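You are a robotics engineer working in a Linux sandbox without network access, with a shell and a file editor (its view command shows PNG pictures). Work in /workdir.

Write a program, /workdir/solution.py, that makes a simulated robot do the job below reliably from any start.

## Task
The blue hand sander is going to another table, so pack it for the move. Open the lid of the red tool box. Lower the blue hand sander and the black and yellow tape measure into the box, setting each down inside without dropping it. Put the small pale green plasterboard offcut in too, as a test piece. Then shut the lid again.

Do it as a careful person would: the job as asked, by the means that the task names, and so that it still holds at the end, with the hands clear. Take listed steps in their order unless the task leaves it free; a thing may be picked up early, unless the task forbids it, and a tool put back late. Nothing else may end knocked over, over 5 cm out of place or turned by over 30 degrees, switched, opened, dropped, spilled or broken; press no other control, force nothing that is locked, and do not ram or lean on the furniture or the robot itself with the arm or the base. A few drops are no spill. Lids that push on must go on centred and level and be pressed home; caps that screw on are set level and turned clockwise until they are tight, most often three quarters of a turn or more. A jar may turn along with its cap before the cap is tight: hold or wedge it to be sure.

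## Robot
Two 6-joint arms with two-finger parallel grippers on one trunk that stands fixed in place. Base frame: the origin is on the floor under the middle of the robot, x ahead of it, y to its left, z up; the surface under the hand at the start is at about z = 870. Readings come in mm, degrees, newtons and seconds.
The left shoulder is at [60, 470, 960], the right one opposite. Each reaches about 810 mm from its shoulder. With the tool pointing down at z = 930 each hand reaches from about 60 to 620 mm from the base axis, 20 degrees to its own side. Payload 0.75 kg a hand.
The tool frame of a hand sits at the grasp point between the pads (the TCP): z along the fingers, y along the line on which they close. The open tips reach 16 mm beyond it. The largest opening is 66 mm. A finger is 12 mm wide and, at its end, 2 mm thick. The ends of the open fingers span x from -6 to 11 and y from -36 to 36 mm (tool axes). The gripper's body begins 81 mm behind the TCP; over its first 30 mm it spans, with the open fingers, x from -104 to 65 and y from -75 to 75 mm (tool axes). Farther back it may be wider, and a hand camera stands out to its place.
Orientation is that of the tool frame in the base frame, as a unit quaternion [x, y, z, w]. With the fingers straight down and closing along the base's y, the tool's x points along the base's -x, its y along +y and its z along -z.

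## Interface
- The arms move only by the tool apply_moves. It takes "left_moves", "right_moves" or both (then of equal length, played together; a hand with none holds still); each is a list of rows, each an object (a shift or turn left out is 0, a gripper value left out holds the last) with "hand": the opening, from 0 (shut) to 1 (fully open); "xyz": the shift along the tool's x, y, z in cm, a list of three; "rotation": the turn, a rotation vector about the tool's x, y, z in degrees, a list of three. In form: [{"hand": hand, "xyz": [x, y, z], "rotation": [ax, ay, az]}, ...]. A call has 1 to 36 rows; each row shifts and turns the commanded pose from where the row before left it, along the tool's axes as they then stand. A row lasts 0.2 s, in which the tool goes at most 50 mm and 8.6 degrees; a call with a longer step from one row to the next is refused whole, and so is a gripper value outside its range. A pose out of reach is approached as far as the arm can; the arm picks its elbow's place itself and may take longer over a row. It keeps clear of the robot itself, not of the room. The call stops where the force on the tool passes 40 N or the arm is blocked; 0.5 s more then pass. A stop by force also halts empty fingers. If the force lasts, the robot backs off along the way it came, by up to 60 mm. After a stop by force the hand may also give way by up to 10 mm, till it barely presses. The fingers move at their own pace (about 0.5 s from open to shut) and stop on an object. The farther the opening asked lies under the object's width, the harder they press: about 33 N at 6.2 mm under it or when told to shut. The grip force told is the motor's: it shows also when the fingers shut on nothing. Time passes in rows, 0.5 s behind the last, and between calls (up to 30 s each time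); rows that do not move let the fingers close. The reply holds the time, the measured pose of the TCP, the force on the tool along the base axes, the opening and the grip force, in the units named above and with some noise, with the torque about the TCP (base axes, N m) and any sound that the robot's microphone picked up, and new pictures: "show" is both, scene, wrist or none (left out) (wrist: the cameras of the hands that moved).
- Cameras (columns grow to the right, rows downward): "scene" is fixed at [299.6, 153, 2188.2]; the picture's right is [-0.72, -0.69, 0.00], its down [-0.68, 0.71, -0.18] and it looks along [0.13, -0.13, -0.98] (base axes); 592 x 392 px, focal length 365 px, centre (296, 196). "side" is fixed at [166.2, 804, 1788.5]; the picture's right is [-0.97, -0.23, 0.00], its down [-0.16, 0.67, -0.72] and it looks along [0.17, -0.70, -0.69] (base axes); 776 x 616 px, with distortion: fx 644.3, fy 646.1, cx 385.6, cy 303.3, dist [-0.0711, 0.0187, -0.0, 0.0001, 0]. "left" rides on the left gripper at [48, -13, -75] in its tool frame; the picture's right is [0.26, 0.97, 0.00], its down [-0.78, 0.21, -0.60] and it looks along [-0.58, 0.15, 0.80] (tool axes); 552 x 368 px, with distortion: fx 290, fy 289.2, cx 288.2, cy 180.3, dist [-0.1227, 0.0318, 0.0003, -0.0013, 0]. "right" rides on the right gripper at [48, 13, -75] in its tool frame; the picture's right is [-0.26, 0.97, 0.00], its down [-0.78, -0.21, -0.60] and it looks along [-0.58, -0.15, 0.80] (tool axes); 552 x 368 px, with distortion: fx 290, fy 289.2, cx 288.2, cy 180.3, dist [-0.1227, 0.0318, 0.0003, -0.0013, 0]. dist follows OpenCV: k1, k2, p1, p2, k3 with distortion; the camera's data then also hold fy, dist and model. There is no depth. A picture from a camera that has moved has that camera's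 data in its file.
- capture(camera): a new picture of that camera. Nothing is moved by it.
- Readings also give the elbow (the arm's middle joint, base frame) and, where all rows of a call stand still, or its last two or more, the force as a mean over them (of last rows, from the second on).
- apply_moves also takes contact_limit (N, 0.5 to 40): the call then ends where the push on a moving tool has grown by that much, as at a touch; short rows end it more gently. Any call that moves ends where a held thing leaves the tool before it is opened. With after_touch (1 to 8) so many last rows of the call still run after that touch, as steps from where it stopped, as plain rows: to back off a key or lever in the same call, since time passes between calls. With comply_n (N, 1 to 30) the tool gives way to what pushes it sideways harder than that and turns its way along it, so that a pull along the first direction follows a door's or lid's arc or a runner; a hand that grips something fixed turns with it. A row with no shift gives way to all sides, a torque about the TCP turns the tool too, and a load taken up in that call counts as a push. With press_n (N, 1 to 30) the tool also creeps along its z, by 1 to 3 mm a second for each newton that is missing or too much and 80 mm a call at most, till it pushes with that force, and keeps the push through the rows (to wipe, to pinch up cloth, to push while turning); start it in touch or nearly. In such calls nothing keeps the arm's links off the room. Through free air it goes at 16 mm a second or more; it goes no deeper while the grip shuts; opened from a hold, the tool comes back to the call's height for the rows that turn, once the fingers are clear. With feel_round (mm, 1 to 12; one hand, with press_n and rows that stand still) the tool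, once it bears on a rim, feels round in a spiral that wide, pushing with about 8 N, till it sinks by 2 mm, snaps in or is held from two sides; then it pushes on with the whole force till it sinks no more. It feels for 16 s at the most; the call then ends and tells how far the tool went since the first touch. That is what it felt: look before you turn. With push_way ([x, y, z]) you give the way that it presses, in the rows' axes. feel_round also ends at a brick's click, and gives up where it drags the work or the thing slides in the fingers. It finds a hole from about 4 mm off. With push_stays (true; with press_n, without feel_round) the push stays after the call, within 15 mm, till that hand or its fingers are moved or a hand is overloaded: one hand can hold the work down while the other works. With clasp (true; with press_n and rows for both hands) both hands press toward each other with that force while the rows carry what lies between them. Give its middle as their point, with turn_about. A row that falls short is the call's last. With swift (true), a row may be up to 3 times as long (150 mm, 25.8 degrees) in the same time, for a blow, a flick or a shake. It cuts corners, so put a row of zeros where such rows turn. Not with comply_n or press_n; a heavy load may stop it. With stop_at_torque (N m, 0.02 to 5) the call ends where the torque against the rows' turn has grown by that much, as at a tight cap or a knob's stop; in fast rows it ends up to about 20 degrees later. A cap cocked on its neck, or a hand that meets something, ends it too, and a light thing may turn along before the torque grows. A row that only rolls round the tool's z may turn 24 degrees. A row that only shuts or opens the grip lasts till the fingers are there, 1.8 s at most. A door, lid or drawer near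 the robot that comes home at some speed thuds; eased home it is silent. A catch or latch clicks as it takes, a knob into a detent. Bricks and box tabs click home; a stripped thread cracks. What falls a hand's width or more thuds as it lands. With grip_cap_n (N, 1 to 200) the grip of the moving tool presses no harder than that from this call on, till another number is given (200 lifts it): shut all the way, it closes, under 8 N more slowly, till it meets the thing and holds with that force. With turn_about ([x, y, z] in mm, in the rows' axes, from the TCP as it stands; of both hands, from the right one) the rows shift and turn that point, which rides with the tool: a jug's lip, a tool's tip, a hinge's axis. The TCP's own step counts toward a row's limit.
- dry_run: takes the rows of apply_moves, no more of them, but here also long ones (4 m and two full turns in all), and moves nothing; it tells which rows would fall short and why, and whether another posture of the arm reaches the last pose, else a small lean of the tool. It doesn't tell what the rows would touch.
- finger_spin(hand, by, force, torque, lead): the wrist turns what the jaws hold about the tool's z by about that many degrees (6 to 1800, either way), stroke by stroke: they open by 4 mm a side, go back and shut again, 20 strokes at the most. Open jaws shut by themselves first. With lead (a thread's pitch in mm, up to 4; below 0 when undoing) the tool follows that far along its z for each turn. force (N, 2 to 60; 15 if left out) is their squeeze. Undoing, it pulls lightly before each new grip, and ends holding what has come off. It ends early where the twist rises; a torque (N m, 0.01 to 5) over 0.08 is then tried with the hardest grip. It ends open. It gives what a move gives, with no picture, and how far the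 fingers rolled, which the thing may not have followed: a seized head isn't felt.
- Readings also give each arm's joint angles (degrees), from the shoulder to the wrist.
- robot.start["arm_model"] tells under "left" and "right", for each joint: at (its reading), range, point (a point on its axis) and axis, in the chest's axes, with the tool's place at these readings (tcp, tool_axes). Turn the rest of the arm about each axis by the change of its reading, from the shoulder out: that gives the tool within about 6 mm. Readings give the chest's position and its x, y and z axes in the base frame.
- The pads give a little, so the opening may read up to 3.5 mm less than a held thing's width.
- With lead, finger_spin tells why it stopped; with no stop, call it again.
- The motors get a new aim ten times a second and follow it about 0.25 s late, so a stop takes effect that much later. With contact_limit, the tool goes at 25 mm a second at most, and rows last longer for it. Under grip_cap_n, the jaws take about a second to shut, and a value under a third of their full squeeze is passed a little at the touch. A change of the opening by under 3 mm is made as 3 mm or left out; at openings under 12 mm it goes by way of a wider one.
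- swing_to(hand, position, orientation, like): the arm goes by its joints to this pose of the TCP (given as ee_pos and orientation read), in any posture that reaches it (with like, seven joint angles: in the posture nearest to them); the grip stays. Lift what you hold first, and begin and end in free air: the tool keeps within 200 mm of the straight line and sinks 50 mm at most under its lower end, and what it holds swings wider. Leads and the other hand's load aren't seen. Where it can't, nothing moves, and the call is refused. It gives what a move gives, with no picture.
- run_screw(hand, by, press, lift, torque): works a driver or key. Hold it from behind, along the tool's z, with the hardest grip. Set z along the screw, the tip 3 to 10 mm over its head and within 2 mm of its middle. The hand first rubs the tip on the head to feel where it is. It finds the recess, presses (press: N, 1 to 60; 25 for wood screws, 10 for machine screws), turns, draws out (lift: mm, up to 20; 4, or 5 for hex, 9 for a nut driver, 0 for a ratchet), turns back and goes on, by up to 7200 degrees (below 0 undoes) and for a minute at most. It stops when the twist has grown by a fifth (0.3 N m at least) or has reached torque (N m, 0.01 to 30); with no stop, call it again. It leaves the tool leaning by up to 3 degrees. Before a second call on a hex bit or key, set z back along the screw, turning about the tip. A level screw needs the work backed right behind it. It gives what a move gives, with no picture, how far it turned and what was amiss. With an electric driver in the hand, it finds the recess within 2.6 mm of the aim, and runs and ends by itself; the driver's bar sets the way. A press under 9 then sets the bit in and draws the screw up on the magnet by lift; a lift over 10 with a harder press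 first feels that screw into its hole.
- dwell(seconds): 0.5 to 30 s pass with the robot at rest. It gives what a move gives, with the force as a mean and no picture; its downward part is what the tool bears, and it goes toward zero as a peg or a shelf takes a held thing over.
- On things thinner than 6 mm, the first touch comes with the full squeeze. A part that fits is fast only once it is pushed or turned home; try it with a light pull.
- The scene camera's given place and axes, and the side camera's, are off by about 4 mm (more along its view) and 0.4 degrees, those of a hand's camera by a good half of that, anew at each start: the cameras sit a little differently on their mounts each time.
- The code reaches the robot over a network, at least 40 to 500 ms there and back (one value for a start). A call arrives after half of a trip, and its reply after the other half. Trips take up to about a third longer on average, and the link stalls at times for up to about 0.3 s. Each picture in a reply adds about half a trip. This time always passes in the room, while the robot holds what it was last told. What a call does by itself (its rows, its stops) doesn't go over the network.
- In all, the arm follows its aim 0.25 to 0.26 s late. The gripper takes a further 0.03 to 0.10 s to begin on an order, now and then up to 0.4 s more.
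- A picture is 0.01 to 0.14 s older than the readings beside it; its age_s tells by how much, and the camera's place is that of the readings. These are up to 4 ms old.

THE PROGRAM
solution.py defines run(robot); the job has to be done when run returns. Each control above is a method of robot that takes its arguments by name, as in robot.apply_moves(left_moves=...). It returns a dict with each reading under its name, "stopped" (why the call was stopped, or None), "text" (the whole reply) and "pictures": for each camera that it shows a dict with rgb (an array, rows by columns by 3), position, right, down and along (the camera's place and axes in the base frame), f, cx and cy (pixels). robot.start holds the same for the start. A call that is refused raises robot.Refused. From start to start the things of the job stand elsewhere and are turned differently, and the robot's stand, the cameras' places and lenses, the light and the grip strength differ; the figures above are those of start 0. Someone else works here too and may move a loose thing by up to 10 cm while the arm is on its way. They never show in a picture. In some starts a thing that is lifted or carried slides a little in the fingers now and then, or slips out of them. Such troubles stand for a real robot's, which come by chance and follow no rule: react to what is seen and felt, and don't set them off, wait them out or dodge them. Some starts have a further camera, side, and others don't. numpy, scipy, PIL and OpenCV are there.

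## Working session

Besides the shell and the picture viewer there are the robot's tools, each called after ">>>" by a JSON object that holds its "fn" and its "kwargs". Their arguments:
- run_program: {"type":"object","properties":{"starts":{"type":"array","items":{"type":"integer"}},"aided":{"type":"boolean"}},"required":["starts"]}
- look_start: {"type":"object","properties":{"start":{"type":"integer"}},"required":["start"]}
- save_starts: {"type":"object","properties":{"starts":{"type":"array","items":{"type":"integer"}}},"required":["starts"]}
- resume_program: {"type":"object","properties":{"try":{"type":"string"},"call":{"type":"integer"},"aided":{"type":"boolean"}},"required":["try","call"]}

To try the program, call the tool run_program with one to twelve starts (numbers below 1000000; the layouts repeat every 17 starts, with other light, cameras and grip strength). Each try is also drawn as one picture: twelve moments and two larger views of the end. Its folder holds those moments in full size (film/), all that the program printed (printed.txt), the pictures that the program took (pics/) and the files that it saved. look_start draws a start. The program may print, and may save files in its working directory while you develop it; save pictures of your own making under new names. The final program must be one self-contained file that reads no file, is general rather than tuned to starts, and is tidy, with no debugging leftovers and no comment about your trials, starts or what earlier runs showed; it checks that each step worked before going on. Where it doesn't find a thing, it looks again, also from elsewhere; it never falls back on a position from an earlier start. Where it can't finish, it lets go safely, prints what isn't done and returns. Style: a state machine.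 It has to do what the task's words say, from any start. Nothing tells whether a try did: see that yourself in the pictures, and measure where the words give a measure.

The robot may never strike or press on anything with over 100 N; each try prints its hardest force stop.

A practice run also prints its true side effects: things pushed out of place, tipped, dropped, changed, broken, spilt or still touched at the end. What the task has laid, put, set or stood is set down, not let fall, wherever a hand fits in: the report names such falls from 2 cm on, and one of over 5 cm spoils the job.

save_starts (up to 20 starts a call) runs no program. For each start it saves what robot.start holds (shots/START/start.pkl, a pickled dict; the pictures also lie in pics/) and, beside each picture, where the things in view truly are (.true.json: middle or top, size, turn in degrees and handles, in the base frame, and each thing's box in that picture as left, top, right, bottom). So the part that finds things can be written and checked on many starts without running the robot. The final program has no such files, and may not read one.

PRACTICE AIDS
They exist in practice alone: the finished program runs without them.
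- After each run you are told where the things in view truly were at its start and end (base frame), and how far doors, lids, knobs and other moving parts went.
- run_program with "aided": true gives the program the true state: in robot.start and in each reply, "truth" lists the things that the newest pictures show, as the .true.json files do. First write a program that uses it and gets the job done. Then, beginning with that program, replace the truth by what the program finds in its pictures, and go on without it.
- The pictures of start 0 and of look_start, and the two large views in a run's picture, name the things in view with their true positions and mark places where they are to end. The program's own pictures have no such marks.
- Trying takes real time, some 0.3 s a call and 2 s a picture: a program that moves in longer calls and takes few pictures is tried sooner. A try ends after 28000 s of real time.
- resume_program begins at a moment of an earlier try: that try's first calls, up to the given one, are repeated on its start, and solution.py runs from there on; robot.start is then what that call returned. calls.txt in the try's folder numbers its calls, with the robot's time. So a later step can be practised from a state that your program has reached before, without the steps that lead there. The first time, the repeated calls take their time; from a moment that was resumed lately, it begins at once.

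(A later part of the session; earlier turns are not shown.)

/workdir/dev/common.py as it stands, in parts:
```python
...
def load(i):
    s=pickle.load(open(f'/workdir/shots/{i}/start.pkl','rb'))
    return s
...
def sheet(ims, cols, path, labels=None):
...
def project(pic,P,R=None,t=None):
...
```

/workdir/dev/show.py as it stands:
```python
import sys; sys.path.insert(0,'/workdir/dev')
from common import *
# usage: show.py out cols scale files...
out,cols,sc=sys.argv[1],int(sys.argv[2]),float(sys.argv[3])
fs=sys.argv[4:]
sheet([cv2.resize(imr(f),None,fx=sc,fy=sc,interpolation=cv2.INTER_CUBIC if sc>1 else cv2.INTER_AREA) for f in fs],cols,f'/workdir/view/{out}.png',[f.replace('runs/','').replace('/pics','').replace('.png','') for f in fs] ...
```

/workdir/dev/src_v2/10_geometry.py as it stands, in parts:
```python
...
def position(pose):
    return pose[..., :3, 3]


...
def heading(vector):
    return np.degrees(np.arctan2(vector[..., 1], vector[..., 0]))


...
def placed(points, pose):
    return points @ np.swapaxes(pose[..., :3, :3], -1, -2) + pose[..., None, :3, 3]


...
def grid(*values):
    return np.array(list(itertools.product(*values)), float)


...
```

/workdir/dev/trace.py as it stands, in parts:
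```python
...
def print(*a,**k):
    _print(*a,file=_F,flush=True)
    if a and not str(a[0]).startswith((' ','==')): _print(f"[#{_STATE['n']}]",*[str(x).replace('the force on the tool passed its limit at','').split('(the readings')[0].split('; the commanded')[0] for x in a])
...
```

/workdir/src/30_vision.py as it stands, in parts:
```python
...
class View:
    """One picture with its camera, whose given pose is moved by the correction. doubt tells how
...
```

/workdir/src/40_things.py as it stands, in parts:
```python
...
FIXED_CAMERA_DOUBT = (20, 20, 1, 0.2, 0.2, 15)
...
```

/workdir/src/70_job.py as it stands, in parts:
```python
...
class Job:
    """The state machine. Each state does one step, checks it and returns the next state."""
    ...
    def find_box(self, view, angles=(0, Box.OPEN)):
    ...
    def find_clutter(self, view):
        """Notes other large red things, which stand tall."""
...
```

>>> {"fn": "run_program", "kwargs": {"starts": [39,42,33,37,40,44], "aided": true}}

```text
start 39: the program ran to its end; ended at 441 s after 240 calls; force stops 0; side effects: none; picture: runs/020_start39/film.png
truly, at the start (base frame, mm): fitter's tool box lid middle [438.0, -90.0, 1037.0], turned to -0.0 degrees (shut 0.0, open 105.0); hand sander middle [417.0, 277.0, 911.0], turned 139.0 degrees; fitter's tool box middle [439.0, -90.0, 931.0], turned -79.0 degrees; tape measure middle [542.0, -366.0, 903.0], turned -41.0 degrees; plasterboard offcut middle [665.0, -301.0, 880.0], turned 2.0 degrees; steel pipe middle [527.0, 472.0, 902.0], turned -90.0 degrees
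truly, at the end (base frame, mm): fitter's tool box lid middle [441.0, -83.0, 1037.0], turned to -0.0 degrees (shut 0.0, open 105.0); hand sander middle [399.0, 0.0, 915.0], turned 101.0 degrees; fitter's tool box middle [442.0, -82.0, 931.0], turned -79.0 degrees; tape measure middle [478.0, -103.0, 907.0], turned -110.0 degrees; plasterboard offcut middle [457.0, -184.0, 880.0], turned 71.0 degrees; steel pipe middle [527.0, 472.0, 902.0], turned -90.0 degrees
truly, parts that move: fitter's tool box lid turns from 0 (shut) to 105 (open) degrees: -0 at the start, -0 to 105 on the way, -0 at the end
[#240] done: the sander, the tape measure and the offcut are in the box, and its lid is shut
drag drag raise_lid pick set_down pick set_down pick set_down take_open_lid finish t=440.2

start 42: the program ran to its end; ended at 425 s after 233 calls; force stops 0; side effects: none; picture: runs/020_start42/film.png
truly, at the start (base frame, mm): fitter's tool box lid middle [401.0, -1.0, 1037.0], turned to -0.0 degrees (shut 0.0, open 105.0); hand sander middle [395.0, 401.0, 911.0], turned -62.0 degrees; fitter's tool box middle [402.0, -1.0, 931.0], turned -81.0 degrees; tape measure middle [493.0, -399.0, 903.0], turned -18.0 degrees; plasterboard offcut middle [654.0, -355.0, 880.0], turned -46.0 degrees; steel pipe middle [527.0, 572.0, 902.0], turned -90.0 degrees
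truly, at the end (base frame, mm): fitter's tool box lid middle [405.0, -3.0, 1037.0], turned to -0.0 degrees (shut 0.0, open 105.0); hand sander middle [361.0, 79.0, 915.0], turned -80.0 degrees; fitter's tool box middle [406.0, -2.0, 931.0], turned -80.0 degrees; tape measure middle [445.0, -27.0, 907.0], turned 53.0 degrees; plasterboard offcut middle [411.0, -126.0, 880.0], turned 69.0 degrees; steel pipe middle [527.0, 572.0, 902.0], turned -90.0 degrees
truly, parts that move: fitter's tool box lid turns from 0 (shut) to 105 (open) degrees: -0 at the start, -0 to 105 on the way, -0 at the end
[#233] done: the sander, the tape measure and the offcut are in the box, and its lid is shut
pick set_down raise_lid pick set_down pick set_down pick set_down take_open_lid finish t=424.8

start 33: the program ran to its end; ended at 299 s after 164 calls; force stops 0; side effects: none; picture: runs/020_start33/film.png
truly, at the start (base frame, mm): fitter's tool box lid middle [464.0, -73.0, 1037.0], turned to -0.0 degrees (shut 0.0, open 105.0); hand sander middle [503.0, 276.0, 911.0], turned 17.0 degrees; fitter's tool box middle [465.0, -73.0, 931.0], turned -88.0 degrees; tape measure middle [391.0, -465.0, 903.0], turned 0.0 degrees; plasterboard offcut middle [719.0, -457.0, 880.0], turned -62.0 degrees; steel pipe middle [577.0, 422.0, 902.0], turned -90.0 degrees
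truly, at the end (base frame, mm): fitter's tool box lid middle [469.0, -75.0, 1037.0], turned to -0.0 degrees (shut 0.0, open 105.0); hand sander middle [431.0, 5.0, 915.0], turned -89.0 degrees; fitter's tool box middle [470.0, -75.0, 931.0], turned -89.0 degrees; tape measure middle [507.0, -101.0, 907.0], turned 46.0 degrees; plasterboard offcut middle [775.0, -429.0, 880.0], turned -63.0 degrees; steel pipe middle [577.0, 422.0, 902.0], turned -90.0 degrees
truly, parts that move: fitter's tool box lid turns from 0 (shut) to 105 (open) degrees: -0 at the start, -0 to 105 on the way, -0 at the end
[#11] approach: the hand can't get at the plasterboard offcut
[#164] not done: the plasterboard offcut is not in the box
recover raise_lid pick set_down pick set_down take_open_lid give_up t=298.6

start 37: the program ran to its end; ended at 369 s after 215 calls; force stops 0; side effects: none; picture: runs/020_start37/film.png
truly, at the start (base frame, mm): fitter's tool box lid middle [419.0, 10.0, 1037.0], turned to -0.0 degrees (shut 0.0, open 105.0); hand sander middle [449.0, 328.0, 911.0], turned -174.0 degrees; fitter's tool box middle [420.0, 10.0, 931.0], turned -82.0 degrees; tape measure middle [335.0, -369.0, 903.0], turned -72.0 degrees; plasterboard offcut middle [672.0, -339.0, 880.0], turned -68.0 degrees; steel pipe middle [527.0, 522.0, 902.0], turned -90.0 degrees
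truly, at the end (base frame, mm): fitter's tool box lid middle [430.0, 10.0, 1037.0], turned to -0.0 degrees (shut 0.0, open 105.0); hand sander middle [391.0, 95.0, 915.0], turned 98.0 degrees; fitter's tool box middle [431.0, 10.0, 931.0], turned -82.0 degrees; tape measure middle [478.0, -16.0, 907.0], turned -128.0 degrees; plasterboard offcut middle [436.0, -108.0, 880.0], turned -127.0 degrees; steel pipe middle [527.0, 522.0, 902.0], turned -90.0 degrees
truly, parts that move: fitter's tool box lid turns from 0 (shut) to 105 (open) degrees: -0 at the start, -0 to 105 on the way, -0 at the end
[#215] done: the sander, the tape measure and the offcut are in the box, and its lid is shut
drag raise_lid pick set_down pick set_down pick set_down take_open_lid finish t=369.0

start 40: the program ran to its end; ended at 360 s after 202 calls; force stops 0; side effects: none; picture: runs/020_start40/film.png
truly, at the start (base frame, mm): fitter's tool box lid middle [469.0, -70.0, 1037.0], turned to -0.0 degrees (shut 0.0, open 105.0); hand sander middle [442.0, 225.0, 911.0], turned -16.0 degrees; fitter's tool box middle [470.0, -70.0, 931.0], turned -90.0 degrees; tape measure middle [442.0, -454.0, 903.0], turned -83.0 degrees; plasterboard offcut middle [639.0, -328.0, 880.0], turned -7.0 degrees; steel pipe middle [527.0, 472.0, 902.0], turned -90.0 degrees
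truly, at the end (base frame, mm): fitter's tool box lid middle [465.0, -64.0, 1037.0], turned to -0.0 degrees (shut 0.0, open 105.0); hand sander middle [433.0, 26.0, 915.0], turned -90.0 degrees; fitter's tool box middle [466.0, -64.0, 931.0], turned -90.0 degrees; tape measure middle [501.0, -85.0, 907.0], turned 45.0 degrees; plasterboard offcut middle [450.0, -170.0, 880.0], turned 46.0 degrees; steel pipe middle [527.0, 472.0, 902.0], turned -90.0 degrees
truly, parts that move: fitter's tool box lid turns from 0 (shut) to 105 (open) degrees: -0 at the start, -0 to 105 on the way, -0 at the end
[#202] done: the sander, the tape measure and the offcut are in the box, and its lid is shut
drag raise_lid pick set_down pick set_down pick set_down take_open_lid finish t=359.6

start 44: the program ran to its end; ended at 416 s after 218 calls; force stops 0; side effects: none; picture: runs/020_start44/film.png
truly, at the start (base frame, mm): fitter's tool box lid middle [437.0, -44.0, 1037.0], turned to -0.0 degrees (shut 0.0, open 105.0); hand sander middle [500.0, 284.0, 911.0], turned -50.0 degrees; fitter's tool box middle [438.0, -44.0, 931.0], turned -102.0 degrees; tape measure middle [400.0, -341.0, 903.0], turned 55.0 degrees; plasterboard offcut middle [651.0, -441.0, 880.0], turned 75.0 degrees; steel pipe middle [577.0, 472.0, 902.0], turned -90.0 degrees
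truly, at the end (base frame, mm): fitter's tool box lid middle [443.0, -42.0, 1037.0], turned to -0.0 degrees (shut 0.0, open 105.0); hand sander middle [429.0, 48.0, 915.0], turned -102.0 degrees; fitter's tool box middle [444.0, -43.0, 931.0], turned -102.0 degrees; tape measure middle [478.0, -72.0, 907.0], turned 32.0 degrees; plasterboard offcut middle [409.0, -151.0, 880.0], turned 48.0 degrees; steel pipe middle [577.0, 472.0, 902.0], turned -90.0 degrees
truly, parts that move: fitter's tool box lid turns from 0 (shut) to 105 (open) degrees: -0 at the start, -0 to 105 on the way, -0 at the end
[#218] done: the sander, the tape measure and the offcut are in the box, and its lid is shut
drag raise_lid pick set_down pick set_down pick set_down take_open_lid finish t=415.4
```

>>> {"fn": "run_program", "kwargs": {"starts": [46,47,48,49,50,51,52,53,54,55,56,57], "aided": true}}

```text
start 46: the program ran to its end; ended at 400 s after 237 calls; force stops 0; side effects: none; picture: runs/021_start46/film.png
truly, at the start (base frame, mm): fitter's tool box lid middle [415.0, 44.0, 1037.0], turned to -0.0 degrees (shut 0.0, open 105.0); hand sander middle [475.0, 380.0, 911.0], turned -119.0 degrees; fitter's tool box middle [416.0, 44.0, 931.0], turned -84.0 degrees; tape measure middle [438.0, -367.0, 903.0], turned -114.0 degrees; plasterboard offcut middle [614.0, -282.0, 880.0], turned -144.0 degrees; steel pipe middle [527.0, 572.0, 902.0], turned -90.0 degrees
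truly, at the end (base frame, mm): fitter's tool box lid middle [417.0, 48.0, 1037.0], turned to -0.0 degrees (shut 0.0, open 105.0); hand sander middle [368.0, 129.0, 915.0], turned 97.0 degrees; fitter's tool box middle [418.0, 48.0, 931.0], turned -83.0 degrees; tape measure middle [456.0, 19.0, 907.0], turned -114.0 degrees; plasterboard offcut middle [406.0, -66.0, 880.0], turned -129.0 degrees; steel pipe middle [527.0, 572.0, 902.0], turned -90.0 degrees
truly, parts that move: fitter's tool box lid turns from 0 (shut) to 105 (open) degrees: -0 at the start, -0 to 105 on the way, -0 at the end
[#237] done: the sander, the tape measure and the offcut are in the box, and its lid is shut
pick set_down raise_lid pick set_down pick set_down pick set_down take_open_lid finish t=399.9

start 47: the program ran to its end; ended at 367 s after 223 calls; force stops 0; side effects: none; picture: runs/021_start47/film.png
truly, at the start (base frame, mm): fitter's tool box lid middle [361.0, -42.0, 1037.0], turned to -0.0 degrees (shut 0.0, open 105.0); hand sander middle [433.0, 289.0, 911.0], turned 38.0 degrees; fitter's tool box middle [362.0, -42.0, 931.0], turned -84.0 degrees; tape measure middle [552.0, -418.0, 903.0], turned -109.0 degrees; plasterboard offcut middle [724.0, -358.0, 880.0], turned 158.0 degrees; steel pipe middle [527.0, 472.0, 902.0], turned -90.0 degrees
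truly, at the end (base frame, mm): fitter's tool box lid middle [377.0, -29.0, 1037.0], turned to -0.0 degrees (shut 0.0, open 105.0); hand sander middle [341.0, 60.0, 915.0], turned -82.0 degrees; fitter's tool box middle [378.0, -29.0, 931.0], turned -84.0 degrees; tape measure middle [424.0, -49.0, 907.0], turned -131.0 degrees; plasterboard offcut middle [380.0, -145.0, 880.0], turned 65.0 degrees; steel pipe middle [527.0, 472.0, 902.0], turned -90.0 degrees
truly, parts that move: fitter's tool box lid turns from 0 (shut) to 105 (open) degrees: -0 at the start, -0 to 105 on the way, -0 at the end
[#223] done: the sander, the tape measure and the offcut are in the box, and its lid is shut
pick set_down raise_lid pick set_down pick set_down pick set_down take_open_lid finish t=366.8

start 48: the program ran to its end; ended at 335 s after 160 calls; force stops 0; side effects: none; picture: runs/021_start48/film.png
truly, at the start (base frame, mm): fitter's tool box lid middle [385.0, -16.0, 1037.0], turned to -0.0 degrees (shut 0.0, open 105.0); hand sander middle [480.0, 327.0, 911.0], turned -92.0 degrees; fitter's tool box middle [386.0, -16.0, 931.0], turned -97.0 degrees; tape measure middle [501.0, -391.0, 903.0], turned -118.0 degrees; plasterboard offcut middle [665.0, -495.0, 880.0], turned 116.0 degrees; steel pipe middle [527.0, 472.0, 902.0], turned -90.0 degrees
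truly, at the end (base frame, mm): fitter's tool box lid middle [392.0, -21.0, 1037.0], turned to -0.0 degrees (shut 0.0, open 105.0); hand sander middle [372.0, 71.0, 915.0], turned -99.0 degrees; fitter's tool box middle [393.0, -21.0, 931.0], turned -99.0 degrees; tape measure middle [426.0, -52.0, 907.0], turned -146.0 degrees; plasterboard offcut middle [632.0, -568.0, 880.0], turned 101.0 degrees; steel pipe middle [527.0, 472.0, 902.0], turned -90.0 degrees
truly, parts that move: fitter's tool box lid turns from 0 (shut) to 105 (open) degrees: -0 at the start, -0 to 105 on the way, -0 at the end
[#9] approach: the hand can't get at the plasterboard offcut
[#160] not done: the plasterboard offcut is not in the box
recover raise_lid pick set_down pick set_down take_open_lid give_up t=334.8

start 49: the program ran to its end; ended at 338 s after 191 calls; force stops 0; side effects: none; picture: runs/021_start49/film.png
truly, at the start (base frame, mm): fitter's tool box lid middle [379.0, 0.0, 1037.0], turned to -0.0 degrees (shut 0.0, open 105.0); hand sander middle [466.0, 328.0, 911.0], turned 75.0 degrees; fitter's tool box middle [380.0, 0.0, 931.0], turned -101.0 degrees; tape measure middle [357.0, -301.0, 903.0], turned -163.0 degrees; plasterboard offcut middle [592.0, -334.0, 880.0], turned -178.0 degrees; steel pipe middle [527.0, 522.0, 902.0], turned -90.0 degrees
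truly, at the end (base frame, mm): fitter's tool box lid middle [387.0, 13.0, 1037.0], turned to -0.0 degrees (shut 0.0, open 105.0); hand sander middle [373.0, 110.0, 915.0], turned 83.0 degrees; fitter's tool box middle [388.0, 13.0, 931.0], turned -98.0 degrees; tape measure middle [423.0, -31.0, 907.0], turned -145.0 degrees; plasterboard offcut middle [363.0, -102.0, 880.0], turned -144.0 degrees; steel pipe middle [527.0, 522.0, 902.0], turned -90.0 degrees
truly, parts that move: fitter's tool box lid turns from 0 (shut) to 105 (open) degrees: -0 at the start, -0 to 105 on the way, -0 at the end
[#191] done: the sander, the tape measure and the offcut are in the box, and its lid is shut
raise_lid pick set_down pick set_down pick set_down take_open_lid finish t=337.7

start 50: the program ran to its end; ended at 389 s after 219 calls; force stops 0; side effects: none; picture: runs/021_start50/film.png
truly, at the start (base frame, mm): fitter's tool box lid middle [464.0, -73.0, 1037.0], turned to -0.0 degrees (shut 0.0, open 105.0); hand sander middle [503.0, 276.0, 911.0], turned 17.0 degrees; fitter's tool box middle [465.0, -73.0, 931.0], turned -88.0 degrees; tape measure middle [391.0, -465.0, 903.0], turned 0.0 degrees; plasterboard offcut middle [719.0, -457.0, 880.0], turned -62.0 degrees; steel pipe middle [577.0, 422.0, 902.0], turned -90.0 degrees
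truly, at the end (base frame, mm): fitter's tool box lid middle [468.0, -74.0, 1037.0], turned to -0.0 degrees (shut 0.0, open 105.0); hand sander middle [430.0, 7.0, 915.0], turned -88.0 degrees; fitter's tool box middle [469.0, -74.0, 931.0], turned -88.0 degrees; tape measure middle [504.0, -101.0, 907.0], turned 47.0 degrees; plasterboard offcut middle [460.0, -190.0, 880.0], turned -118.0 degrees; steel pipe middle [577.0, 422.0, 902.0], turned -90.0 degrees
truly, parts that move: fitter's tool box lid turns from 0 (shut) to 105 (open) degrees: -0 at the start, -0 to 105 on the way, -0 at the end
[#219] done: the sander, the tape measure and the offcut are in the box, and its lid is shut
drag raise_lid pick set_down pick set_down pick set_down take_open_lid finish t=388.6

start 51: the program ran to its end; ended at 428 s after 238 calls; force stops 0; side effects: none; picture: runs/021_start51/film.png
truly, at the start (base frame, mm): fitter's tool box lid middle [464.0, -23.0, 1037.0], turned to -0.0 degrees (shut 0.0, open 105.0); hand sander middle [462.0, 330.0, 911.0], turned -107.0 degrees; fitter's tool box middle [465.0, -23.0, 931.0], turned -109.0 degrees; tape measure middle [443.0, -432.0, 903.0], turned -113.0 degrees; plasterboard offcut middle [655.0, -442.0, 880.0], turned -29.0 degrees; steel pipe middle [577.0, 522.0, 902.0], turned -90.0 degrees
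truly, at the end (base frame, mm): fitter's tool box lid middle [472.0, -24.0, 1037.0], turned to -0.0 degrees (shut 0.0, open 105.0); hand sander middle [474.0, 70.0, 915.0], turned -109.0 degrees; fitter's tool box middle [473.0, -24.0, 931.0], turned -109.0 degrees; tape measure middle [506.0, -58.0, 907.0], turned -155.0 degrees; plasterboard offcut middle [426.0, -130.0, 880.0], turned 41.0 degrees; steel pipe middle [577.0, 522.0, 902.0], turned -90.0 degrees
truly, parts that move: fitter's tool box lid turns from 0 (shut) to 105 (open) degrees: -0 at the start, -0 to 105 on the way, -0 at the end
[#82] approach: the hand sander is not where it was expected
[#238] done: the sander, the tape measure and the offcut are in the box, and its lid is shut
pick set_down raise_lid recover pick set_down pick set_down pick set_down take_open_lid finish t=427.7

start 52: the program ran to its end; ended at 416 s after 259 calls; force stops 0; side effects: none; picture: runs/021_start52/film.png
truly, at the start (base frame, mm): fitter's tool box lid middle [448.0, 41.0, 1037.0], turned to -0.0 degrees (shut 0.0, open 105.0); hand sander middle [462.0, 420.0, 911.0], turned 142.0 degrees; fitter's tool box middle [449.0, 41.0, 931.0], turned -85.0 degrees; tape measure middle [538.0, -342.0, 903.0], turned 75.0 degrees; plasterboard offcut middle [643.0, -345.0, 880.0], turned -106.0 degrees; steel pipe middle [527.0, 572.0, 902.0], turned -90.0 degrees
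truly, at the end (base frame, mm): fitter's tool box lid middle [453.0, 45.0, 1037.0], turned to -0.0 degrees (shut 0.0, open 105.0); hand sander middle [405.0, 127.0, 915.0], turned 98.0 degrees; fitter's tool box middle [454.0, 45.0, 931.0], turned -82.0 degrees; tape measure middle [496.0, 19.0, 907.0], turned 66.0 degrees; plasterboard offcut middle [460.0, -70.0, 880.0], turned -127.0 degrees; steel pipe middle [527.0, 572.0, 902.0], turned -90.0 degrees
truly, parts that move: fitter's tool box lid turns from 0 (shut) to 105 (open) degrees: -0 at the start, -0 to 105 on the way, -0 at the end
[#259] done: the sander, the tape measure and the offcut are in the box, and its lid is shut
drag raise_lid pick set_down pick set_down pick set_down pick set_down take_open_lid finish t=415.5

start 53: the program ran to its end; ended at 344 s after 192 calls; force stops 0; side effects: none; picture: runs/021_start53/film.png
truly, at the start (base frame, mm): fitter's tool box lid middle [418.0, -46.0, 1037.0], turned to -0.0 degrees (shut 0.0, open 105.0); hand sander middle [390.0, 271.0, 911.0], turned 173.0 degrees; fitter's tool box middle [419.0, -46.0, 931.0], turned -91.0 degrees; tape measure middle [502.0, -336.0, 903.0], turned 57.0 degrees; plasterboard offcut middle [617.0, -373.0, 880.0], turned 143.0 degrees; steel pipe middle [527.0, 522.0, 902.0], turned -90.0 degrees
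truly, at the end (base frame, mm): fitter's tool box lid middle [422.0, -46.0, 1037.0], turned to -0.0 degrees (shut 0.0, open 105.0); hand sander middle [388.0, 40.0, 915.0], turned 89.0 degrees; fitter's tool box middle [423.0, -46.0, 931.0], turned -91.0 degrees; tape measure middle [462.0, -82.0, 907.0], turned 42.0 degrees; plasterboard offcut middle [407.0, -158.0, 880.0], turned 58.0 degrees; steel pipe middle [527.0, 522.0, 902.0], turned -90.0 degrees
truly, parts that move: fitter's tool box lid turns from 0 (shut) to 105 (open) degrees: -0 at the start, -0 to 105 on the way, -0 at the end
[#192] done: the sander, the tape measure and the offcut are in the box, and its lid is shut
raise_lid pick set_down pick set_down pick set_down take_open_lid finish t=343.4

start 54: the program ran to its end; ended at 346 s after 204 calls; force stops 0; side effects: none; picture: runs/021_start54/film.png
truly, at the start (base frame, mm): fitter's tool box lid middle [419.0, 10.0, 1037.0], turned to -0.0 degrees (shut 0.0, open 105.0); hand sander middle [449.0, 328.0, 911.0], turned -174.0 degrees; fitter's tool box middle [420.0, 10.0, 931.0], turned -82.0 degrees; tape measure middle [335.0, -369.0, 903.0], turned -72.0 degrees; plasterboard offcut middle [672.0, -339.0, 880.0], turned -68.0 degrees; steel pipe middle [527.0, 522.0, 902.0], turned -90.0 degrees
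truly, at the end (base frame, mm): fitter's tool box lid middle [430.0, 11.0, 1037.0], turned to -0.0 degrees (shut 0.0, open 105.0); hand sander middle [388.0, 94.0, 915.0], turned 100.0 degrees; fitter's tool box middle [431.0, 11.0, 931.0], turned -81.0 degrees; tape measure middle [478.0, -17.0, 907.0], turned -125.0 degrees; plasterboard offcut middle [441.0, -106.0, 880.0], turned 54.0 degrees; steel pipe middle [527.0, 522.0, 902.0], turned -90.0 degrees
truly, parts that move: fitter's tool box lid turns from 0 (shut) to 105 (open) degrees: -0 at the start, -0 to 105 on the way, -0 at the end
[#204] done: the sander, the tape measure and the offcut are in the box, and its lid is shut
drag raise_lid pick set_down pick set_down pick set_down take_open_lid finish t=346.3

start 55: the program ran to its end; ended at 426 s after 230 calls; force stops 0; side effects: none; picture: runs/021_start55/film.png
truly, at the start (base frame, mm): fitter's tool box lid middle [411.0, -89.0, 1037.0], turned to -0.0 degrees (shut 0.0, open 105.0); hand sander middle [391.0, 343.0, 911.0], turned -21.0 degrees; fitter's tool box middle [412.0, -89.0, 931.0], turned -87.0 degrees; tape measure middle [383.0, -456.0, 903.0], turned -154.0 degrees; plasterboard offcut middle [624.0, -307.0, 880.0], turned -107.0 degrees; steel pipe middle [527.0, 472.0, 902.0], turned -90.0 degrees
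truly, at the end (base frame, mm): fitter's tool box lid middle [422.0, -84.0, 1037.0], turned to -0.0 degrees (shut 0.0, open 105.0); hand sander middle [382.0, -1.0, 915.0], turned -86.0 degrees; fitter's tool box middle [423.0, -84.0, 931.0], turned -86.0 degrees; tape measure middle [462.0, -103.0, 907.0], turned -131.0 degrees; plasterboard offcut middle [417.0, -200.0, 880.0], turned -117.0 degrees; steel pipe middle [527.0, 472.0, 902.0], turned -90.0 degrees
truly, parts that move: fitter's tool box lid turns from 0 (shut) to 105 (open) degrees: -0 at the start, -0 to 105 on the way, -0 at the end
[#230] done: the sander, the tape measure and the offcut are in the box, and its lid is shut
pick set_down raise_lid pick set_down pick set_down pick set_down take_open_lid finish t=425.1

start 56: the program ran to its end; ended at 400 s after 230 calls; force stops 0; side effects: none; picture: runs/021_start56/film.png
truly, at the start (base frame, mm): fitter's tool box lid middle [438.0, -90.0, 1037.0], turned to -0.0 degrees (shut 0.0, open 105.0); hand sander middle [417.0, 277.0, 911.0], turned 139.0 degrees; fitter's tool box middle [439.0, -90.0, 931.0], turned -79.0 degrees; tape measure middle [542.0, -366.0, 903.0], turned -41.0 degrees; plasterboard offcut middle [665.0, -301.0, 880.0], turned 2.0 degrees; steel pipe middle [527.0, 472.0, 902.0], turned -90.0 degrees
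truly, at the end (base frame, mm): fitter's tool box lid middle [447.0, -76.0, 1037.0], turned to -0.0 degrees (shut 0.0, open 105.0); hand sander middle [401.0, 4.0, 915.0], turned 102.0 degrees; fitter's tool box middle [448.0, -75.0, 931.0], turned -79.0 degrees; tape measure middle [493.0, -93.0, 907.0], turned -109.0 degrees; plasterboard offcut middle [466.0, -185.0, 880.0], turned 72.0 degrees; steel pipe middle [527.0, 472.0, 902.0], turned -90.0 degrees
truly, parts that move: fitter's tool box lid turns from 0 (shut) to 105 (open) degrees: -0 at the start, -0 to 105 on the way, -0 at the end
[#230] done: the sander, the tape measure and the offcut are in the box, and its lid is shut
drag drag raise_lid pick set_down pick set_down pick set_down take_open_lid finish t=399.9

start 57: the program ran to its end; ended at 381 s after 237 calls; force stops 0; side effects: none; picture: runs/021_start57/film.png
truly, at the start (base frame, mm): fitter's tool box lid middle [469.0, -70.0, 1037.0], turned to -0.0 degrees (shut 0.0, open 105.0); hand sander middle [442.0, 225.0, 911.0], turned -16.0 degrees; fitter's tool box middle [470.0, -70.0, 931.0], turned -90.0 degrees; tape measure middle [442.0, -454.0, 903.0], turned -83.0 degrees; plasterboard offcut middle [639.0, -328.0, 880.0], turned -7.0 degrees; steel pipe middle [527.0, 472.0, 902.0], turned -90.0 degrees
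truly, at the end (base frame, mm): fitter's tool box lid middle [475.0, -70.0, 1037.0], turned to -0.0 degrees (shut 0.0, open 105.0); hand sander middle [442.0, 17.0, 915.0], turned -90.0 degrees; fitter's tool box middle [476.0, -70.0, 931.0], turned -90.0 degrees; tape measure middle [517.0, -94.0, 907.0], turned 45.0 degrees; plasterboard offcut middle [463.0, -187.0, 880.0], turned -120.0 degrees; steel pipe middle [527.0, 472.0, 902.0], turned -90.0 degrees
truly, parts that move: fitter's tool box lid turns from 0 (shut) to 105 (open) degrees: -0 at the start, -0 to 105 on the way, -0 at the end
[#237] done: the sander, the tape measure and the offcut are in the box, and its lid is shut
pick set_down raise_lid pick set_down pick set_down pick set_down take_open_lid finish t=381.0
```

```bash
cd /workdir; grep -v '^   #' runs/021_start48/trace.txt | head -70; ls runs/021_start48 runs/021_start48/pics | head -60
```

```text
== survey #0
  #1 box True [399.  -5. 870.] -7.7 0 q0.93 m155 x[ 3.3 -1.7  0.1  0.  -0.   0.5  1.6]
   hand sander True [495. 339. 870.] -92.3 False
   tape measure True [ 513. -379.  870.] 63.0 False
   plasterboard offcut True [ 680. -485.  870.] -65.4 False
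== calibrate #1
  calibrated left [ 7.9  1.2 -0.1] [ 0.   0.  -0.   4.   1.3  0.4] q0.87 m172 x[-13.3 -33.4  14.3  -4.6   3.4   6.2   0. ]
  calibrated right [-1.3 11.1 -0. ] [ 0.   0.   0.  -0.5 -2.6 -2.2] q0.76 m164 x[-31.8 -20.1 -10.5  -2.3   1.3   5.9  -0. ]
== decide #7
  move plasterboard offcut False 5.0 tilt 36 joints [  9.  65.  32. -36.  74.  82.] spot [ 380. -340.  870.] 60.0
== approach #7
   plasterboard offcut True [ 645. -560.  870.] 99.7 False
  #9 sight 165.03779366893932 [ 645. -560.  870.] 99.7 q0.71 m42 x[-3.4  3.6  4.   0.4  0.2 14.9]
  no move for plasterboard offcut False 5.0
approach: the hand can't get at the plasterboard offcut
== recover #9
== survey #16
  #18 box True [399.  -5. 870.] -7.7 0 q0.93 m154 x[-1.7 -0.3  0.1  0.  -0.   0.1  1.7]
   hand sander True [495. 339. 870.] -92.3 False
   tape measure True [ 513. -379.  870.] 63.0 False
   plasterboard offcut True [ 648. -557.  870.] -78.3 False
== decide #18
  no move for plasterboard offcut False 5.0
  no move for plasterboard offcut False 5.0
  no move for plasterboard offcut False 5.0
  no move for plasterboard offcut False 5.0
  no move for plasterboard offcut False 5.0
  no move for plasterboard offcut False 5.0
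== raise_lid #18
  #23 seen ('[399.  -6. 873.] -7.7', np.float64(-0.6)) q0.84 m178 x[-4.6 -2.9  2.6 -0.5  1.4 -0.2  3.4]
== prop_lid #36
  #37 box True [400.  -7. 870.] -8.7 21.4 q0.76 m83 x[ 0.7 -2.1  0.1  0.  -0.  -1.  -0.2]
  #45 box True [400.  -8. 870.] -8.1 24.1 q0.85 m123 x[ 0.  -0.8  0.1  0.  -0.   0.6  2.7]
== swing_open #45
== survey #54
  #56 box True [401. -10. 870.] -9.4 105 q0.74 m140 x[-0.6  0.1 -0.3 -0.  -0.  -0.1 -0. ]
   hand sander True [495. 339. 870.] -92.1 False
   tape measure True [ 513. -379.  870.] 62.0 False
   plasterboard offcut True [ 648. -558.  870.] -77.8 False
== decide #56
  move hand sander True 13.0 tilt 0 joints [-16.  31.  76.  -0.  73.  76.] spot [-35.  85.   5.] -90.0
== approach #56
  #58 sight 10.613285226826827 [485. 342. 871.] -92.5 q0.91 m164 x[-9.8  2.   0.7 -1.  -0.3 -0.4]
  #60 sight 0.30764188682118926 [484. 342. 871.] -92.5 q0.92 m175 x[ 0.2 -1.2  0.2 -1.1 -0.4 -0. ]
== pick #60
  #63 sight 1.1903041296989454 [484. 341. 870.] -92.6 q0.88 m157 x[ 0.2 -1.4 -1.2 -1.2 -0.3 -0. ]
== carry #68
  #69 box True [401. -10. 870.] -9.4 105 q0.74 m140 x[-0.7  0.2 -0.2 -0.  -0.  -0.  -0. ]
  #71 load False q0.73 m77 x[-2.1  0.6  3.  -5.3 -0.2 -1.8]
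  #72 box True [401.  -9. 870.] -9.6 105 q0.74 m110 x[-0.9  0.3 -0.1 -0.  -0.  -0.  -0. ]
== set_down #72
== survey #88
  #90 box True [401. -10. 870.] -9.4 105 q0.74 m139 x[-0.5  0.2 -0.3 -0.  -0.  -0.1 -0. ]
   hand sander True [380.  80. 875.] -99.4 True
   tape measure True [ 513. -379.  870.] 62.0 False
   plasterboard offcut True [ 648. -558.  870.] -77.6 False
== decide #90
  move tape measure True 13.0 tilt 12 joints [  5.  31.  80.  11.  62. -61.] spot [ 35. -25.   5.] 45.0
== approach #90
  #92 sight 5.93121700164019 [ 509. -382.  872.] 63.4 q0.65 m44 x[-4.7 -2.9  2.4  0.   0.1  1.4]
== pick #92
  #94 sight 0.7061689460541242 [ 509. -382.  872.] 63.5 q0.72 m50 x[-0.8 -0.1 -0.3 -0.8  0.7  0.1]
== carry #99
  #100 box True [401. -10. 870.] -9.4 105 q0.73 m138 x[-0.4  0.2 -0.2 -0.  -0.  -0.  -0. ]
  #102 load False q0.51 m24 x[-0.   1.  -0.3  0.9 -1.9  0.3]
  #103 box True [401. -11. 870.] -9.3 105 q0.75 m96 x[-0.8  0.3 -0.1 -0.  -0.  -0.1 -0. ]
== set_down #103
== survey #119
  #121 box True [401. -10. 870.] -9.5 105 q0.74 m140 x[-0.4  0.2 -0.2 -0.  -0.  -0.1 -0. ]
   hand sander True [380.  80. 875.] -99.5 True
runs/021_start48:
calls.txt
film
film.png
fit001.png
fit003.png
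fit006.png
fit009.png
fit018.png
fit023.png
fit037.png
fit045.png
fit056.png
fit058.png
fit060.png
fit063.png
fit069.png
fit071.png
fit072.png
fit090.png
fit092.png
fit094.png
fit100.png
fit102.png
fit103.png
fit121.png
fit124.png
fit137.png
fit160.png
log.pkl
pics
printed.txt
solution.py
trace.txt

runs/021_start48/pics:
000_left.json
000_left.png
000_right.json
000_right.png
000_scene.json
000_scene.png
000_side.json
000_side.png
001_scene.json
001_scene.png
003_left.json
003_left.png
008_right.json
008_right.png
013_right.json
013_right.png
025_scene.json
025_scene.png
033_right.json
033_right.png
050_scene.json
050_scene.png
060_scene.json
060_scene.png
```

View /workdir/runs/021_start48/film.png

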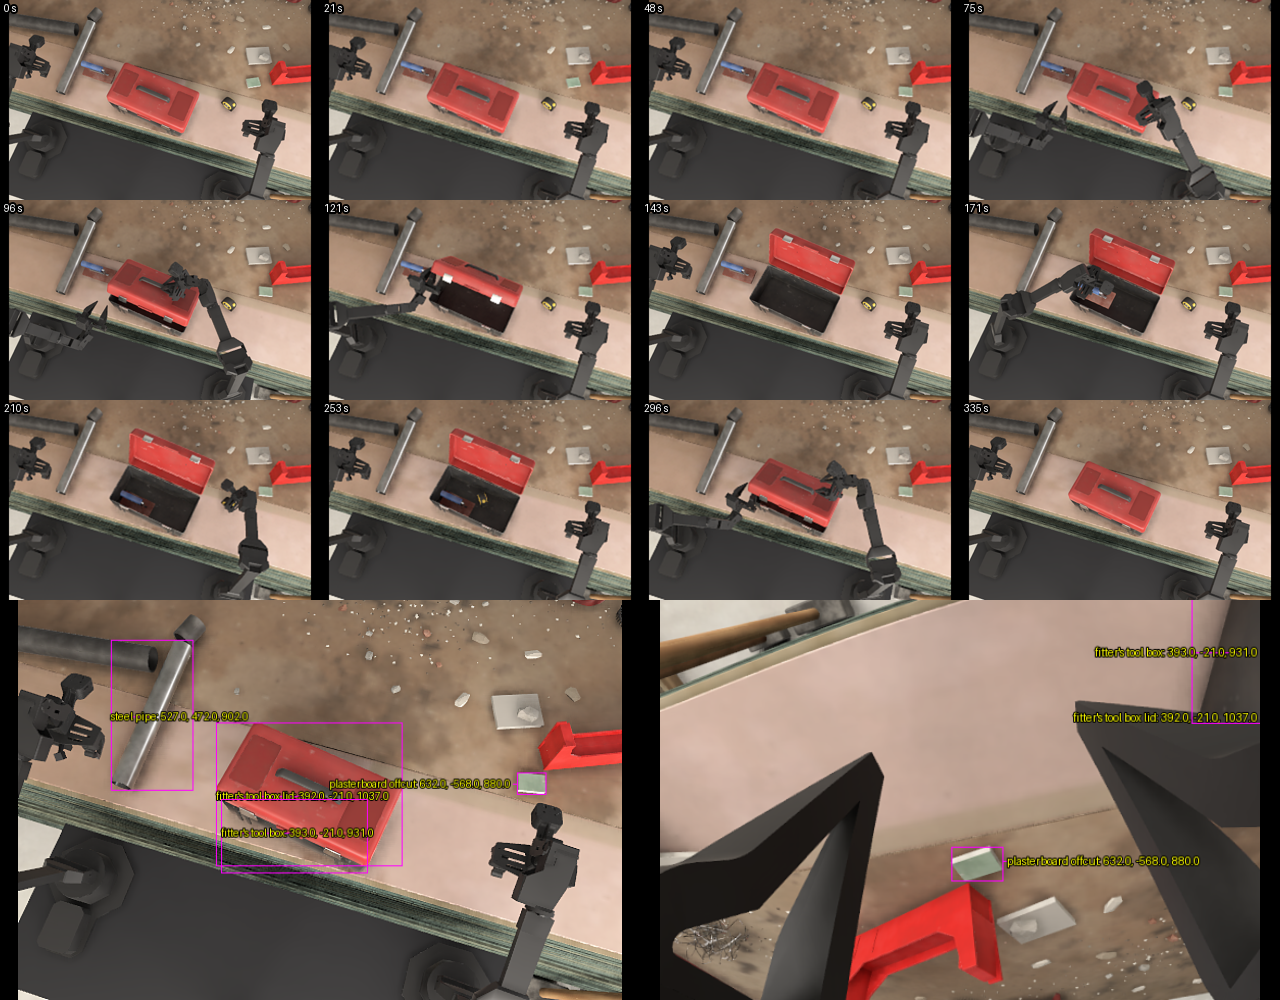

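```bash
cd /workdir/dev; cat lib.py; cat mc.py; python3 - <<'E'
import json,glob
for s in range(17):
    for f in glob.glob(f'../shots/{s}/**/*.true.json',recursive=True):
        d=json.load(open(f))
        d=d if isinstance(d,list) else d.get('things',d)
        for t in d:
            if 'cradle' in str(t): print(s,f[-20:],t)
E
```

```text
import sys,glob; sys.path.insert(0,'/workdir/dev')
from common import *
for _f in sorted(glob.glob('/workdir/src/*.py')): exec(compile(open(_f).read(),_f,'exec'))
np.set_printoptions(suppress=True,linewidth=200,precision=2)
def draw(view,fit,sc=1):
    im=cv2.resize(view.rgb.astype(np.uint8),None,fx=sc,fy=sc,interpolation=cv2.INTER_CUBIC)
    if fit is not None and fit.quality>0:
        for (u,v),s,m in zip(*fit.marks):
            cv2.circle(im,(int((u+.5)*sc),int((v+.5)*sc)),1 if sc>1 else 0,(0,255,0) if s>.5 and abs(m)<1 else (255,0,255),-1)
    return im
def wire(im,view,parts,sc=1,col=(0,255,255)):
    for pts,_ in parts:
        w=view.outline(pts,3)[0]
        for u,v in view.pixels(view.local(w@pts)): cv2.circle(im,(int((u+.5)*sc),int((v+.5)*sc)),0,col,-1)
    return im
def joint(views,model,shape,sdoubt,guesses,doubt,reach,spacing=3,rounds=3):
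    shape=np.array(shape,float); ns=len(shape)
    for it in range(rounds):
        H=np.zeros((ns,ns)); g=np.zeros(ns); fits=[]
        for k,v in enumerate(views):
            f=Fit(v,lambda x:model(k,x[:ns],x[ns:]),np.r_[shape,guesses[k]],np.r_[sdoubt,doubt],reach,spacing); fits.append(f)
            if f.quality<0.3: continue
            I=np.linalg.inv(np.linalg.inv(f.certainty)[:ns,:ns]); g+=I@(f.x[:ns]-shape); H+=I-np.diag(np.array(sdoubt,float)**-2)
        shape=shape+np.linalg.solve(H+np.diag(np.array(sdoubt,float)**-2),g)
        print(shape,np.round(np.mean([f.quality for f in fits]),3))
    return shape,fits
def handpose(r,side):
    T=shift(np.array(r[side+'_ee_pos'])); T[:3,:3]=Rotation.from_quat(r[side+'_orientation']).as_matrix(); return T
def truebox(t):
    l=t["fitter's tool box lid"]; v=np.array(l['pivot'])-np.array(l['handles'][0]); a1=np.arctan2(v[1],v[0])
    a2=np.arctan2(-l['axis'][0],l['axis'][1]); a=(a1+a2)/2
    c=(np.array(l['pivot'])+np.array(l['handles'][0]))/2
    return shift([c[0],c[1],870.])@spin(Z,np.degrees(a))
def truepose(t):
    return shift([*t['centre'][:2],t['foot_top_z'][0]])@spin(Z,t['yaw'])
# mc.py MODE N [seeds] : offline rehearsal of Job.decide. MODE: lay (17 layouts + noise), mov (+ one thing moved), rnd (random layouts), rmov
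import os; os.environ['OMP_NUM_THREADS']='1'; os.environ['OPENBLAS_NUM_THREADS']='1'
from lib import *
import time,multiprocessing as mp,collections
START=load(0)
SCENE=View(START['pictures']['scene'],np.eye(4),FIXED_CAMERA_DOUBT); SCENE.hidden[:]=1
class R:
    start=START
    class Refused(Exception): pass
def gap(box,things,t,pose):
    room=Room(Box(box.pose,0),[(o.pose,lo,hi) for o in things if o is not t and o.pose is not None and not o.packed for lo,hi in o.blocks])
    if box.covers(position(pose)): return -1
    return room.distance(placed(t.corners(),pose)).min()
def setup(mode,seed):
    g=np.random.default_rng(seed); j=Job(R); j.scene=SCENE
    for a in j.arms: a.calibrated=True; a.shoulder=a.shoulder+g.normal(0,5,3)
    if mode in('lay','mov'):
        tr=truth(seed%17); b=truebox(tr); j.box=Box(shift([*g.normal(0,3,2),0])@turned(b,spin(Z,g.normal(0,.5))),0)
        for t in j.things:
            p=truepose(tr[t.name]); t.pose=on_table(position(p)[:2]+g.normal(0,3,2),heading(p[:3,0])+g.normal(0,3))
    else:
        j.box=Box(on_table((g.uniform(360,472),g.uniform(-120,48)),g.uniform(-20,20)),0)
        for t,(xs,ys) in zip(j.things,(((355,505),(205,425)),((290,555),(-497,-298)),((590,726),(-497,-280)))):
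            while True:
                t.pose=on_table((g.uniform(*xs),g.uniform(*ys)),g.uniform(0,360))
                if gap(j.box,j.things,t,t.pose)>22: break
    return g,j
def one(a):
    mode,seed,verbose=a
    g,j=setup(mode,seed); log=[]; ms=[]; t0=time.time()
    txt=f"box {position(j.box.pose)[:2].round()} {heading(j.box.pose[:3,0]):.0f} "+' '.join(f"{position(t.pose)[:2].round()} {heading(t.pose[:3,0]):.0f}" for t in j.things)
    victim=j.things[g.integers(3)] if 'mov' in mode else None; delay=g.integers(2) if victim and victim.flat else 0
    res='LOOP'
    for step in range(30):
        try: s=j.decide().__name__
        except Setback as e: log.append('setback'); continue
        if s=='finish': res='ok'; break
        if s=='give_up': res='GIVEUP'; break
        if s in('raise_lid','take_open_lid'):
            j.box=Box(shift([*g.normal(0,4,2),0])@turned(j.box.pose,spin(Z,g.normal(0,.7))) if not any(t.packed for t in j.things) else j.box.pose,105 if s=='raise_lid' else 0); log.append('open' if s=='raise_lid' else 'shut'); continue
        t,arm=j.thing,j.arm; k=t.name.split()[-1][0].replace('m','t')
        if t is victim and (delay==0 or j.into_box):
            victim=None
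            for _ in range(100):
                p=shift(spin(Z,g.uniform(0,360))[:3,0]*g.uniform(50,100))@turned(t.pose,spin(Z,g.uniform(-10,10)))
                if gap(j.box,j.things,t,p)>25 and position(p)[0]>290 and position(p)[0]<760: break
            t.pose=p; log.append(f'MOVED{k}{position(p)[:2].round().astype(int)}'); continue
        if t is victim: delay-=1
        tool=t.pose@j.grasp
        look=tool@LOOK if j.pull is None else look_pose(position(t.pose),tool)
        if free_way(arm.shoulder,j.room(arm),arm.home,look,66,None) is None: log.append('NOWAY1')
        if j.pull is not None:
            t.pose=shift(j.pull*(1-22/length(j.pull)))@turned(t.pose,spin(Z,g.uniform(-15,15))); log.append(f'drag{k}{length(j.pull):.0f}'); t.shifts+=1; continue
        room=j.room(arm,t); m1=room.margin(arm.shoulder,tool,t.opening)
        hold=j.grasp
        end=j.spot@hold; m2=room.margin(arm.shoulder,end,t.width+RELEASE_PLAY); ms+=[m1,m2]
        if free_way(arm.shoulder,room,raised(arm.shoulder,tool,(LIFT_HEIGHT,))[0],way_in(arm.shoulder,end)[0 if j.into_box else -3],t.width,placed(t.corners(),inverse(hold))) is None: log.append('NOWAY2')
        t.pose,t.packed=j.spot,j.into_box; t.shifts+=1
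        if not j.into_box: t.pose=shift([*g.normal(0,3,2),0])@t.pose
        if free_way(arm.shoulder,j.room(arm),way_out(arm.shoulder,end)[-1 if j.into_box else 2],arm.home,66,None) is None: log.append('NOWAY3')
        log.append(f"{'P' if j.into_box else 'stage'}{k}({m1:.0f},{m2:.0f}{',tip' if t.tipping(j.grasp) and abs(t.tipping(j.grasp))>1 else ''})")
    if res=='ok' and any('NOWAY' in l for l in log): res='noway'
    return seed,res,min(ms or [0]),log,txt,time.time()-t0
if __name__=='__main__':
    mode=sys.argv[1]; seeds=eval(sys.argv[2]); seeds=range(seeds) if isinstance(seeds,int) else seeds
    with mp.Pool(2) as P: Rs=P.map(one,[(mode,s,0) for s in seeds],1)
    for seed,res,m,log,txt,dt in Rs:
        if res!='ok' or len(Rs)<=20 or len(log)>8 or m<10 or 'tip' in ''.join(log): print(seed,res,txt,' '.join(log[:14]))
    print(collections.Counter(r[1] for r in Rs),'margins',np.percentile([r[2] for r in Rs],[0,5,25,50]).round(),'time',np.mean([r[5] for r in Rs]).round(1))
    print(collections.Counter(l[:6] if l.startswith('stage') else l[:4] for r in Rs if r[1]=='ok' for l in r[3] if l[0] not in 'PM'))
```

```bash
cd /workdir/dev; cat common.py | head -50; grep -l cradle ../shots/*/*.json ../shots/*/*/*.json ../start0/pics/*.json 2>/dev/null | head; cat > c1.py <<'E'
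from lib import *
import pickle
st,log=pickle.load(open('../runs/021_start48/log.pkl','rb'))
class R:
    start=st
    class Refused(Exception): pass
j=Job(R)
caps=[r for m,k,r in log if m=='capture']
v=View(caps[0]['pictures']['scene'],np.eye(4),FIXED_CAMERA_DOUBT)
j.find_box(v); j.find_clutter(v)
for p,lo,hi in j.clutter: print(position(p),heading(p[:3,0]),hi, placed(grid((lo[0],hi[0]),(lo[1],hi[1]),(0,)),p))
print([ (t['name'] if 'name' in t else t) for t in st['truth']] if isinstance(st['truth'],list) else st['truth'].keys())
E
python3 c1.py
```

```text
import pickle, json, numpy as np, cv2, glob, os
def load(i):
    s=pickle.load(open(f'/workdir/shots/{i}/start.pkl','rb'))
    return s
def truth(i):
    t={}
    for f in sorted(glob.glob(f'/workdir/shots/{i}/pics/*.true.json')):
        for th in json.load(open(f))['things']:
            t.setdefault(th['name'],th)
    return t
def sheet(ims, cols, path, labels=None):
    h=max(i.shape[0] for i in ims); w=max(i.shape[1] for i in ims)
    rows=(len(ims)+cols-1)//cols
    o=np.zeros((rows*h,cols*w,3),np.uint8)
    for k,i in enumerate(ims):
        r,c=divmod(k,cols)
        o[r*h:r*h+i.shape[0],c*w:c*w+i.shape[1]]=i
        if labels is not None: cv2.putText(o,str(labels[k]),(c*w+4,r*h+16),0,0.55,(255,255,0),2)
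    cv2.imwrite(path,o[:,:,::-1])
def imr(p): return cv2.imread(p)[:,:,::-1]
def project(pic,P,R=None,t=None):
    P=np.atleast_2d(np.asarray(P,float))
    M=np.array([pic['right'],pic['down'],pic['along']]) if R is None else R.T
    c=(P-(np.array(pic['position']) if t is None else t))@M.T
    x,y=c[:,0]/c[:,2],c[:,1]/c[:,2]
    d=pic.get('dist')
    if d is not None:
        r2=x*x+y*y; k=1+d[0]*r2+d[1]*r2*r2
        x,y=x*k+2*d[2]*x*y+d[3]*(r2+2*x*x), y*k+d[2]*(r2+2*y*y)+2*d[3]*x*y
    return np.column_stack([pic['cx']+pic['f']*x,pic['cy']+pic.get('fy',pic['f'])*y])
[ 746.75 -635.01  870.  ] 21.89307975769043 (64.42401123046875, 111.37141418457031, 160) [[ 728.5  -762.37  870.  ]
 [ 645.44 -555.69  870.  ]
 [ 848.05 -714.32  870.  ]
 [ 765.   -507.64  870.  ]]
["fitter's tool box lid", 'hand sander', "fitter's tool box", 'tape measure', 'plasterboard offcut', 'steel pipe']
```

```bash
cd /workdir/dev; python3 - <<'E'
from common import *
ims=[]
for s in (0,3,7,14):
    st=load(s)
    for cam in ('scene','side'):
        p=st['pictures'][cam]; u,v=project(p,[750,-650,900])[0].astype(int)
        im=np.pad(p['rgb'],((150,150),(150,150),(0,0)))
        r=60 if cam=='scene' else 80
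        ims.append(cv2.resize(im[v+150-r:v+150+r,u+150-r:u+150+r],(360,360),interpolation=cv2.INTER_CUBIC))
sheet(ims,4,'../view/cr.png')
E
ls ../runs/021_start48/pics/ | grep png; python3 show.py cr2 2 1 ../runs/021_start48/fit009.png ../runs/021_start48/pics/000_right.png
```

```text
000_left.png
000_right.png
000_scene.png
000_side.png
001_scene.png
003_left.png
008_right.png
013_right.png
025_scene.png
033_right.png
050_scene.png
060_scene.png
074_scene.png
076_left.png
079_left.png
082_left.png
089_scene.png
091_left.png
092_scene.png
112_scene.png
114_right.png
116_right.png
123_scene.png
125_right.png
126_scene.png
146_scene.png
149_scene.png
163_right.png
189_scene.png
```

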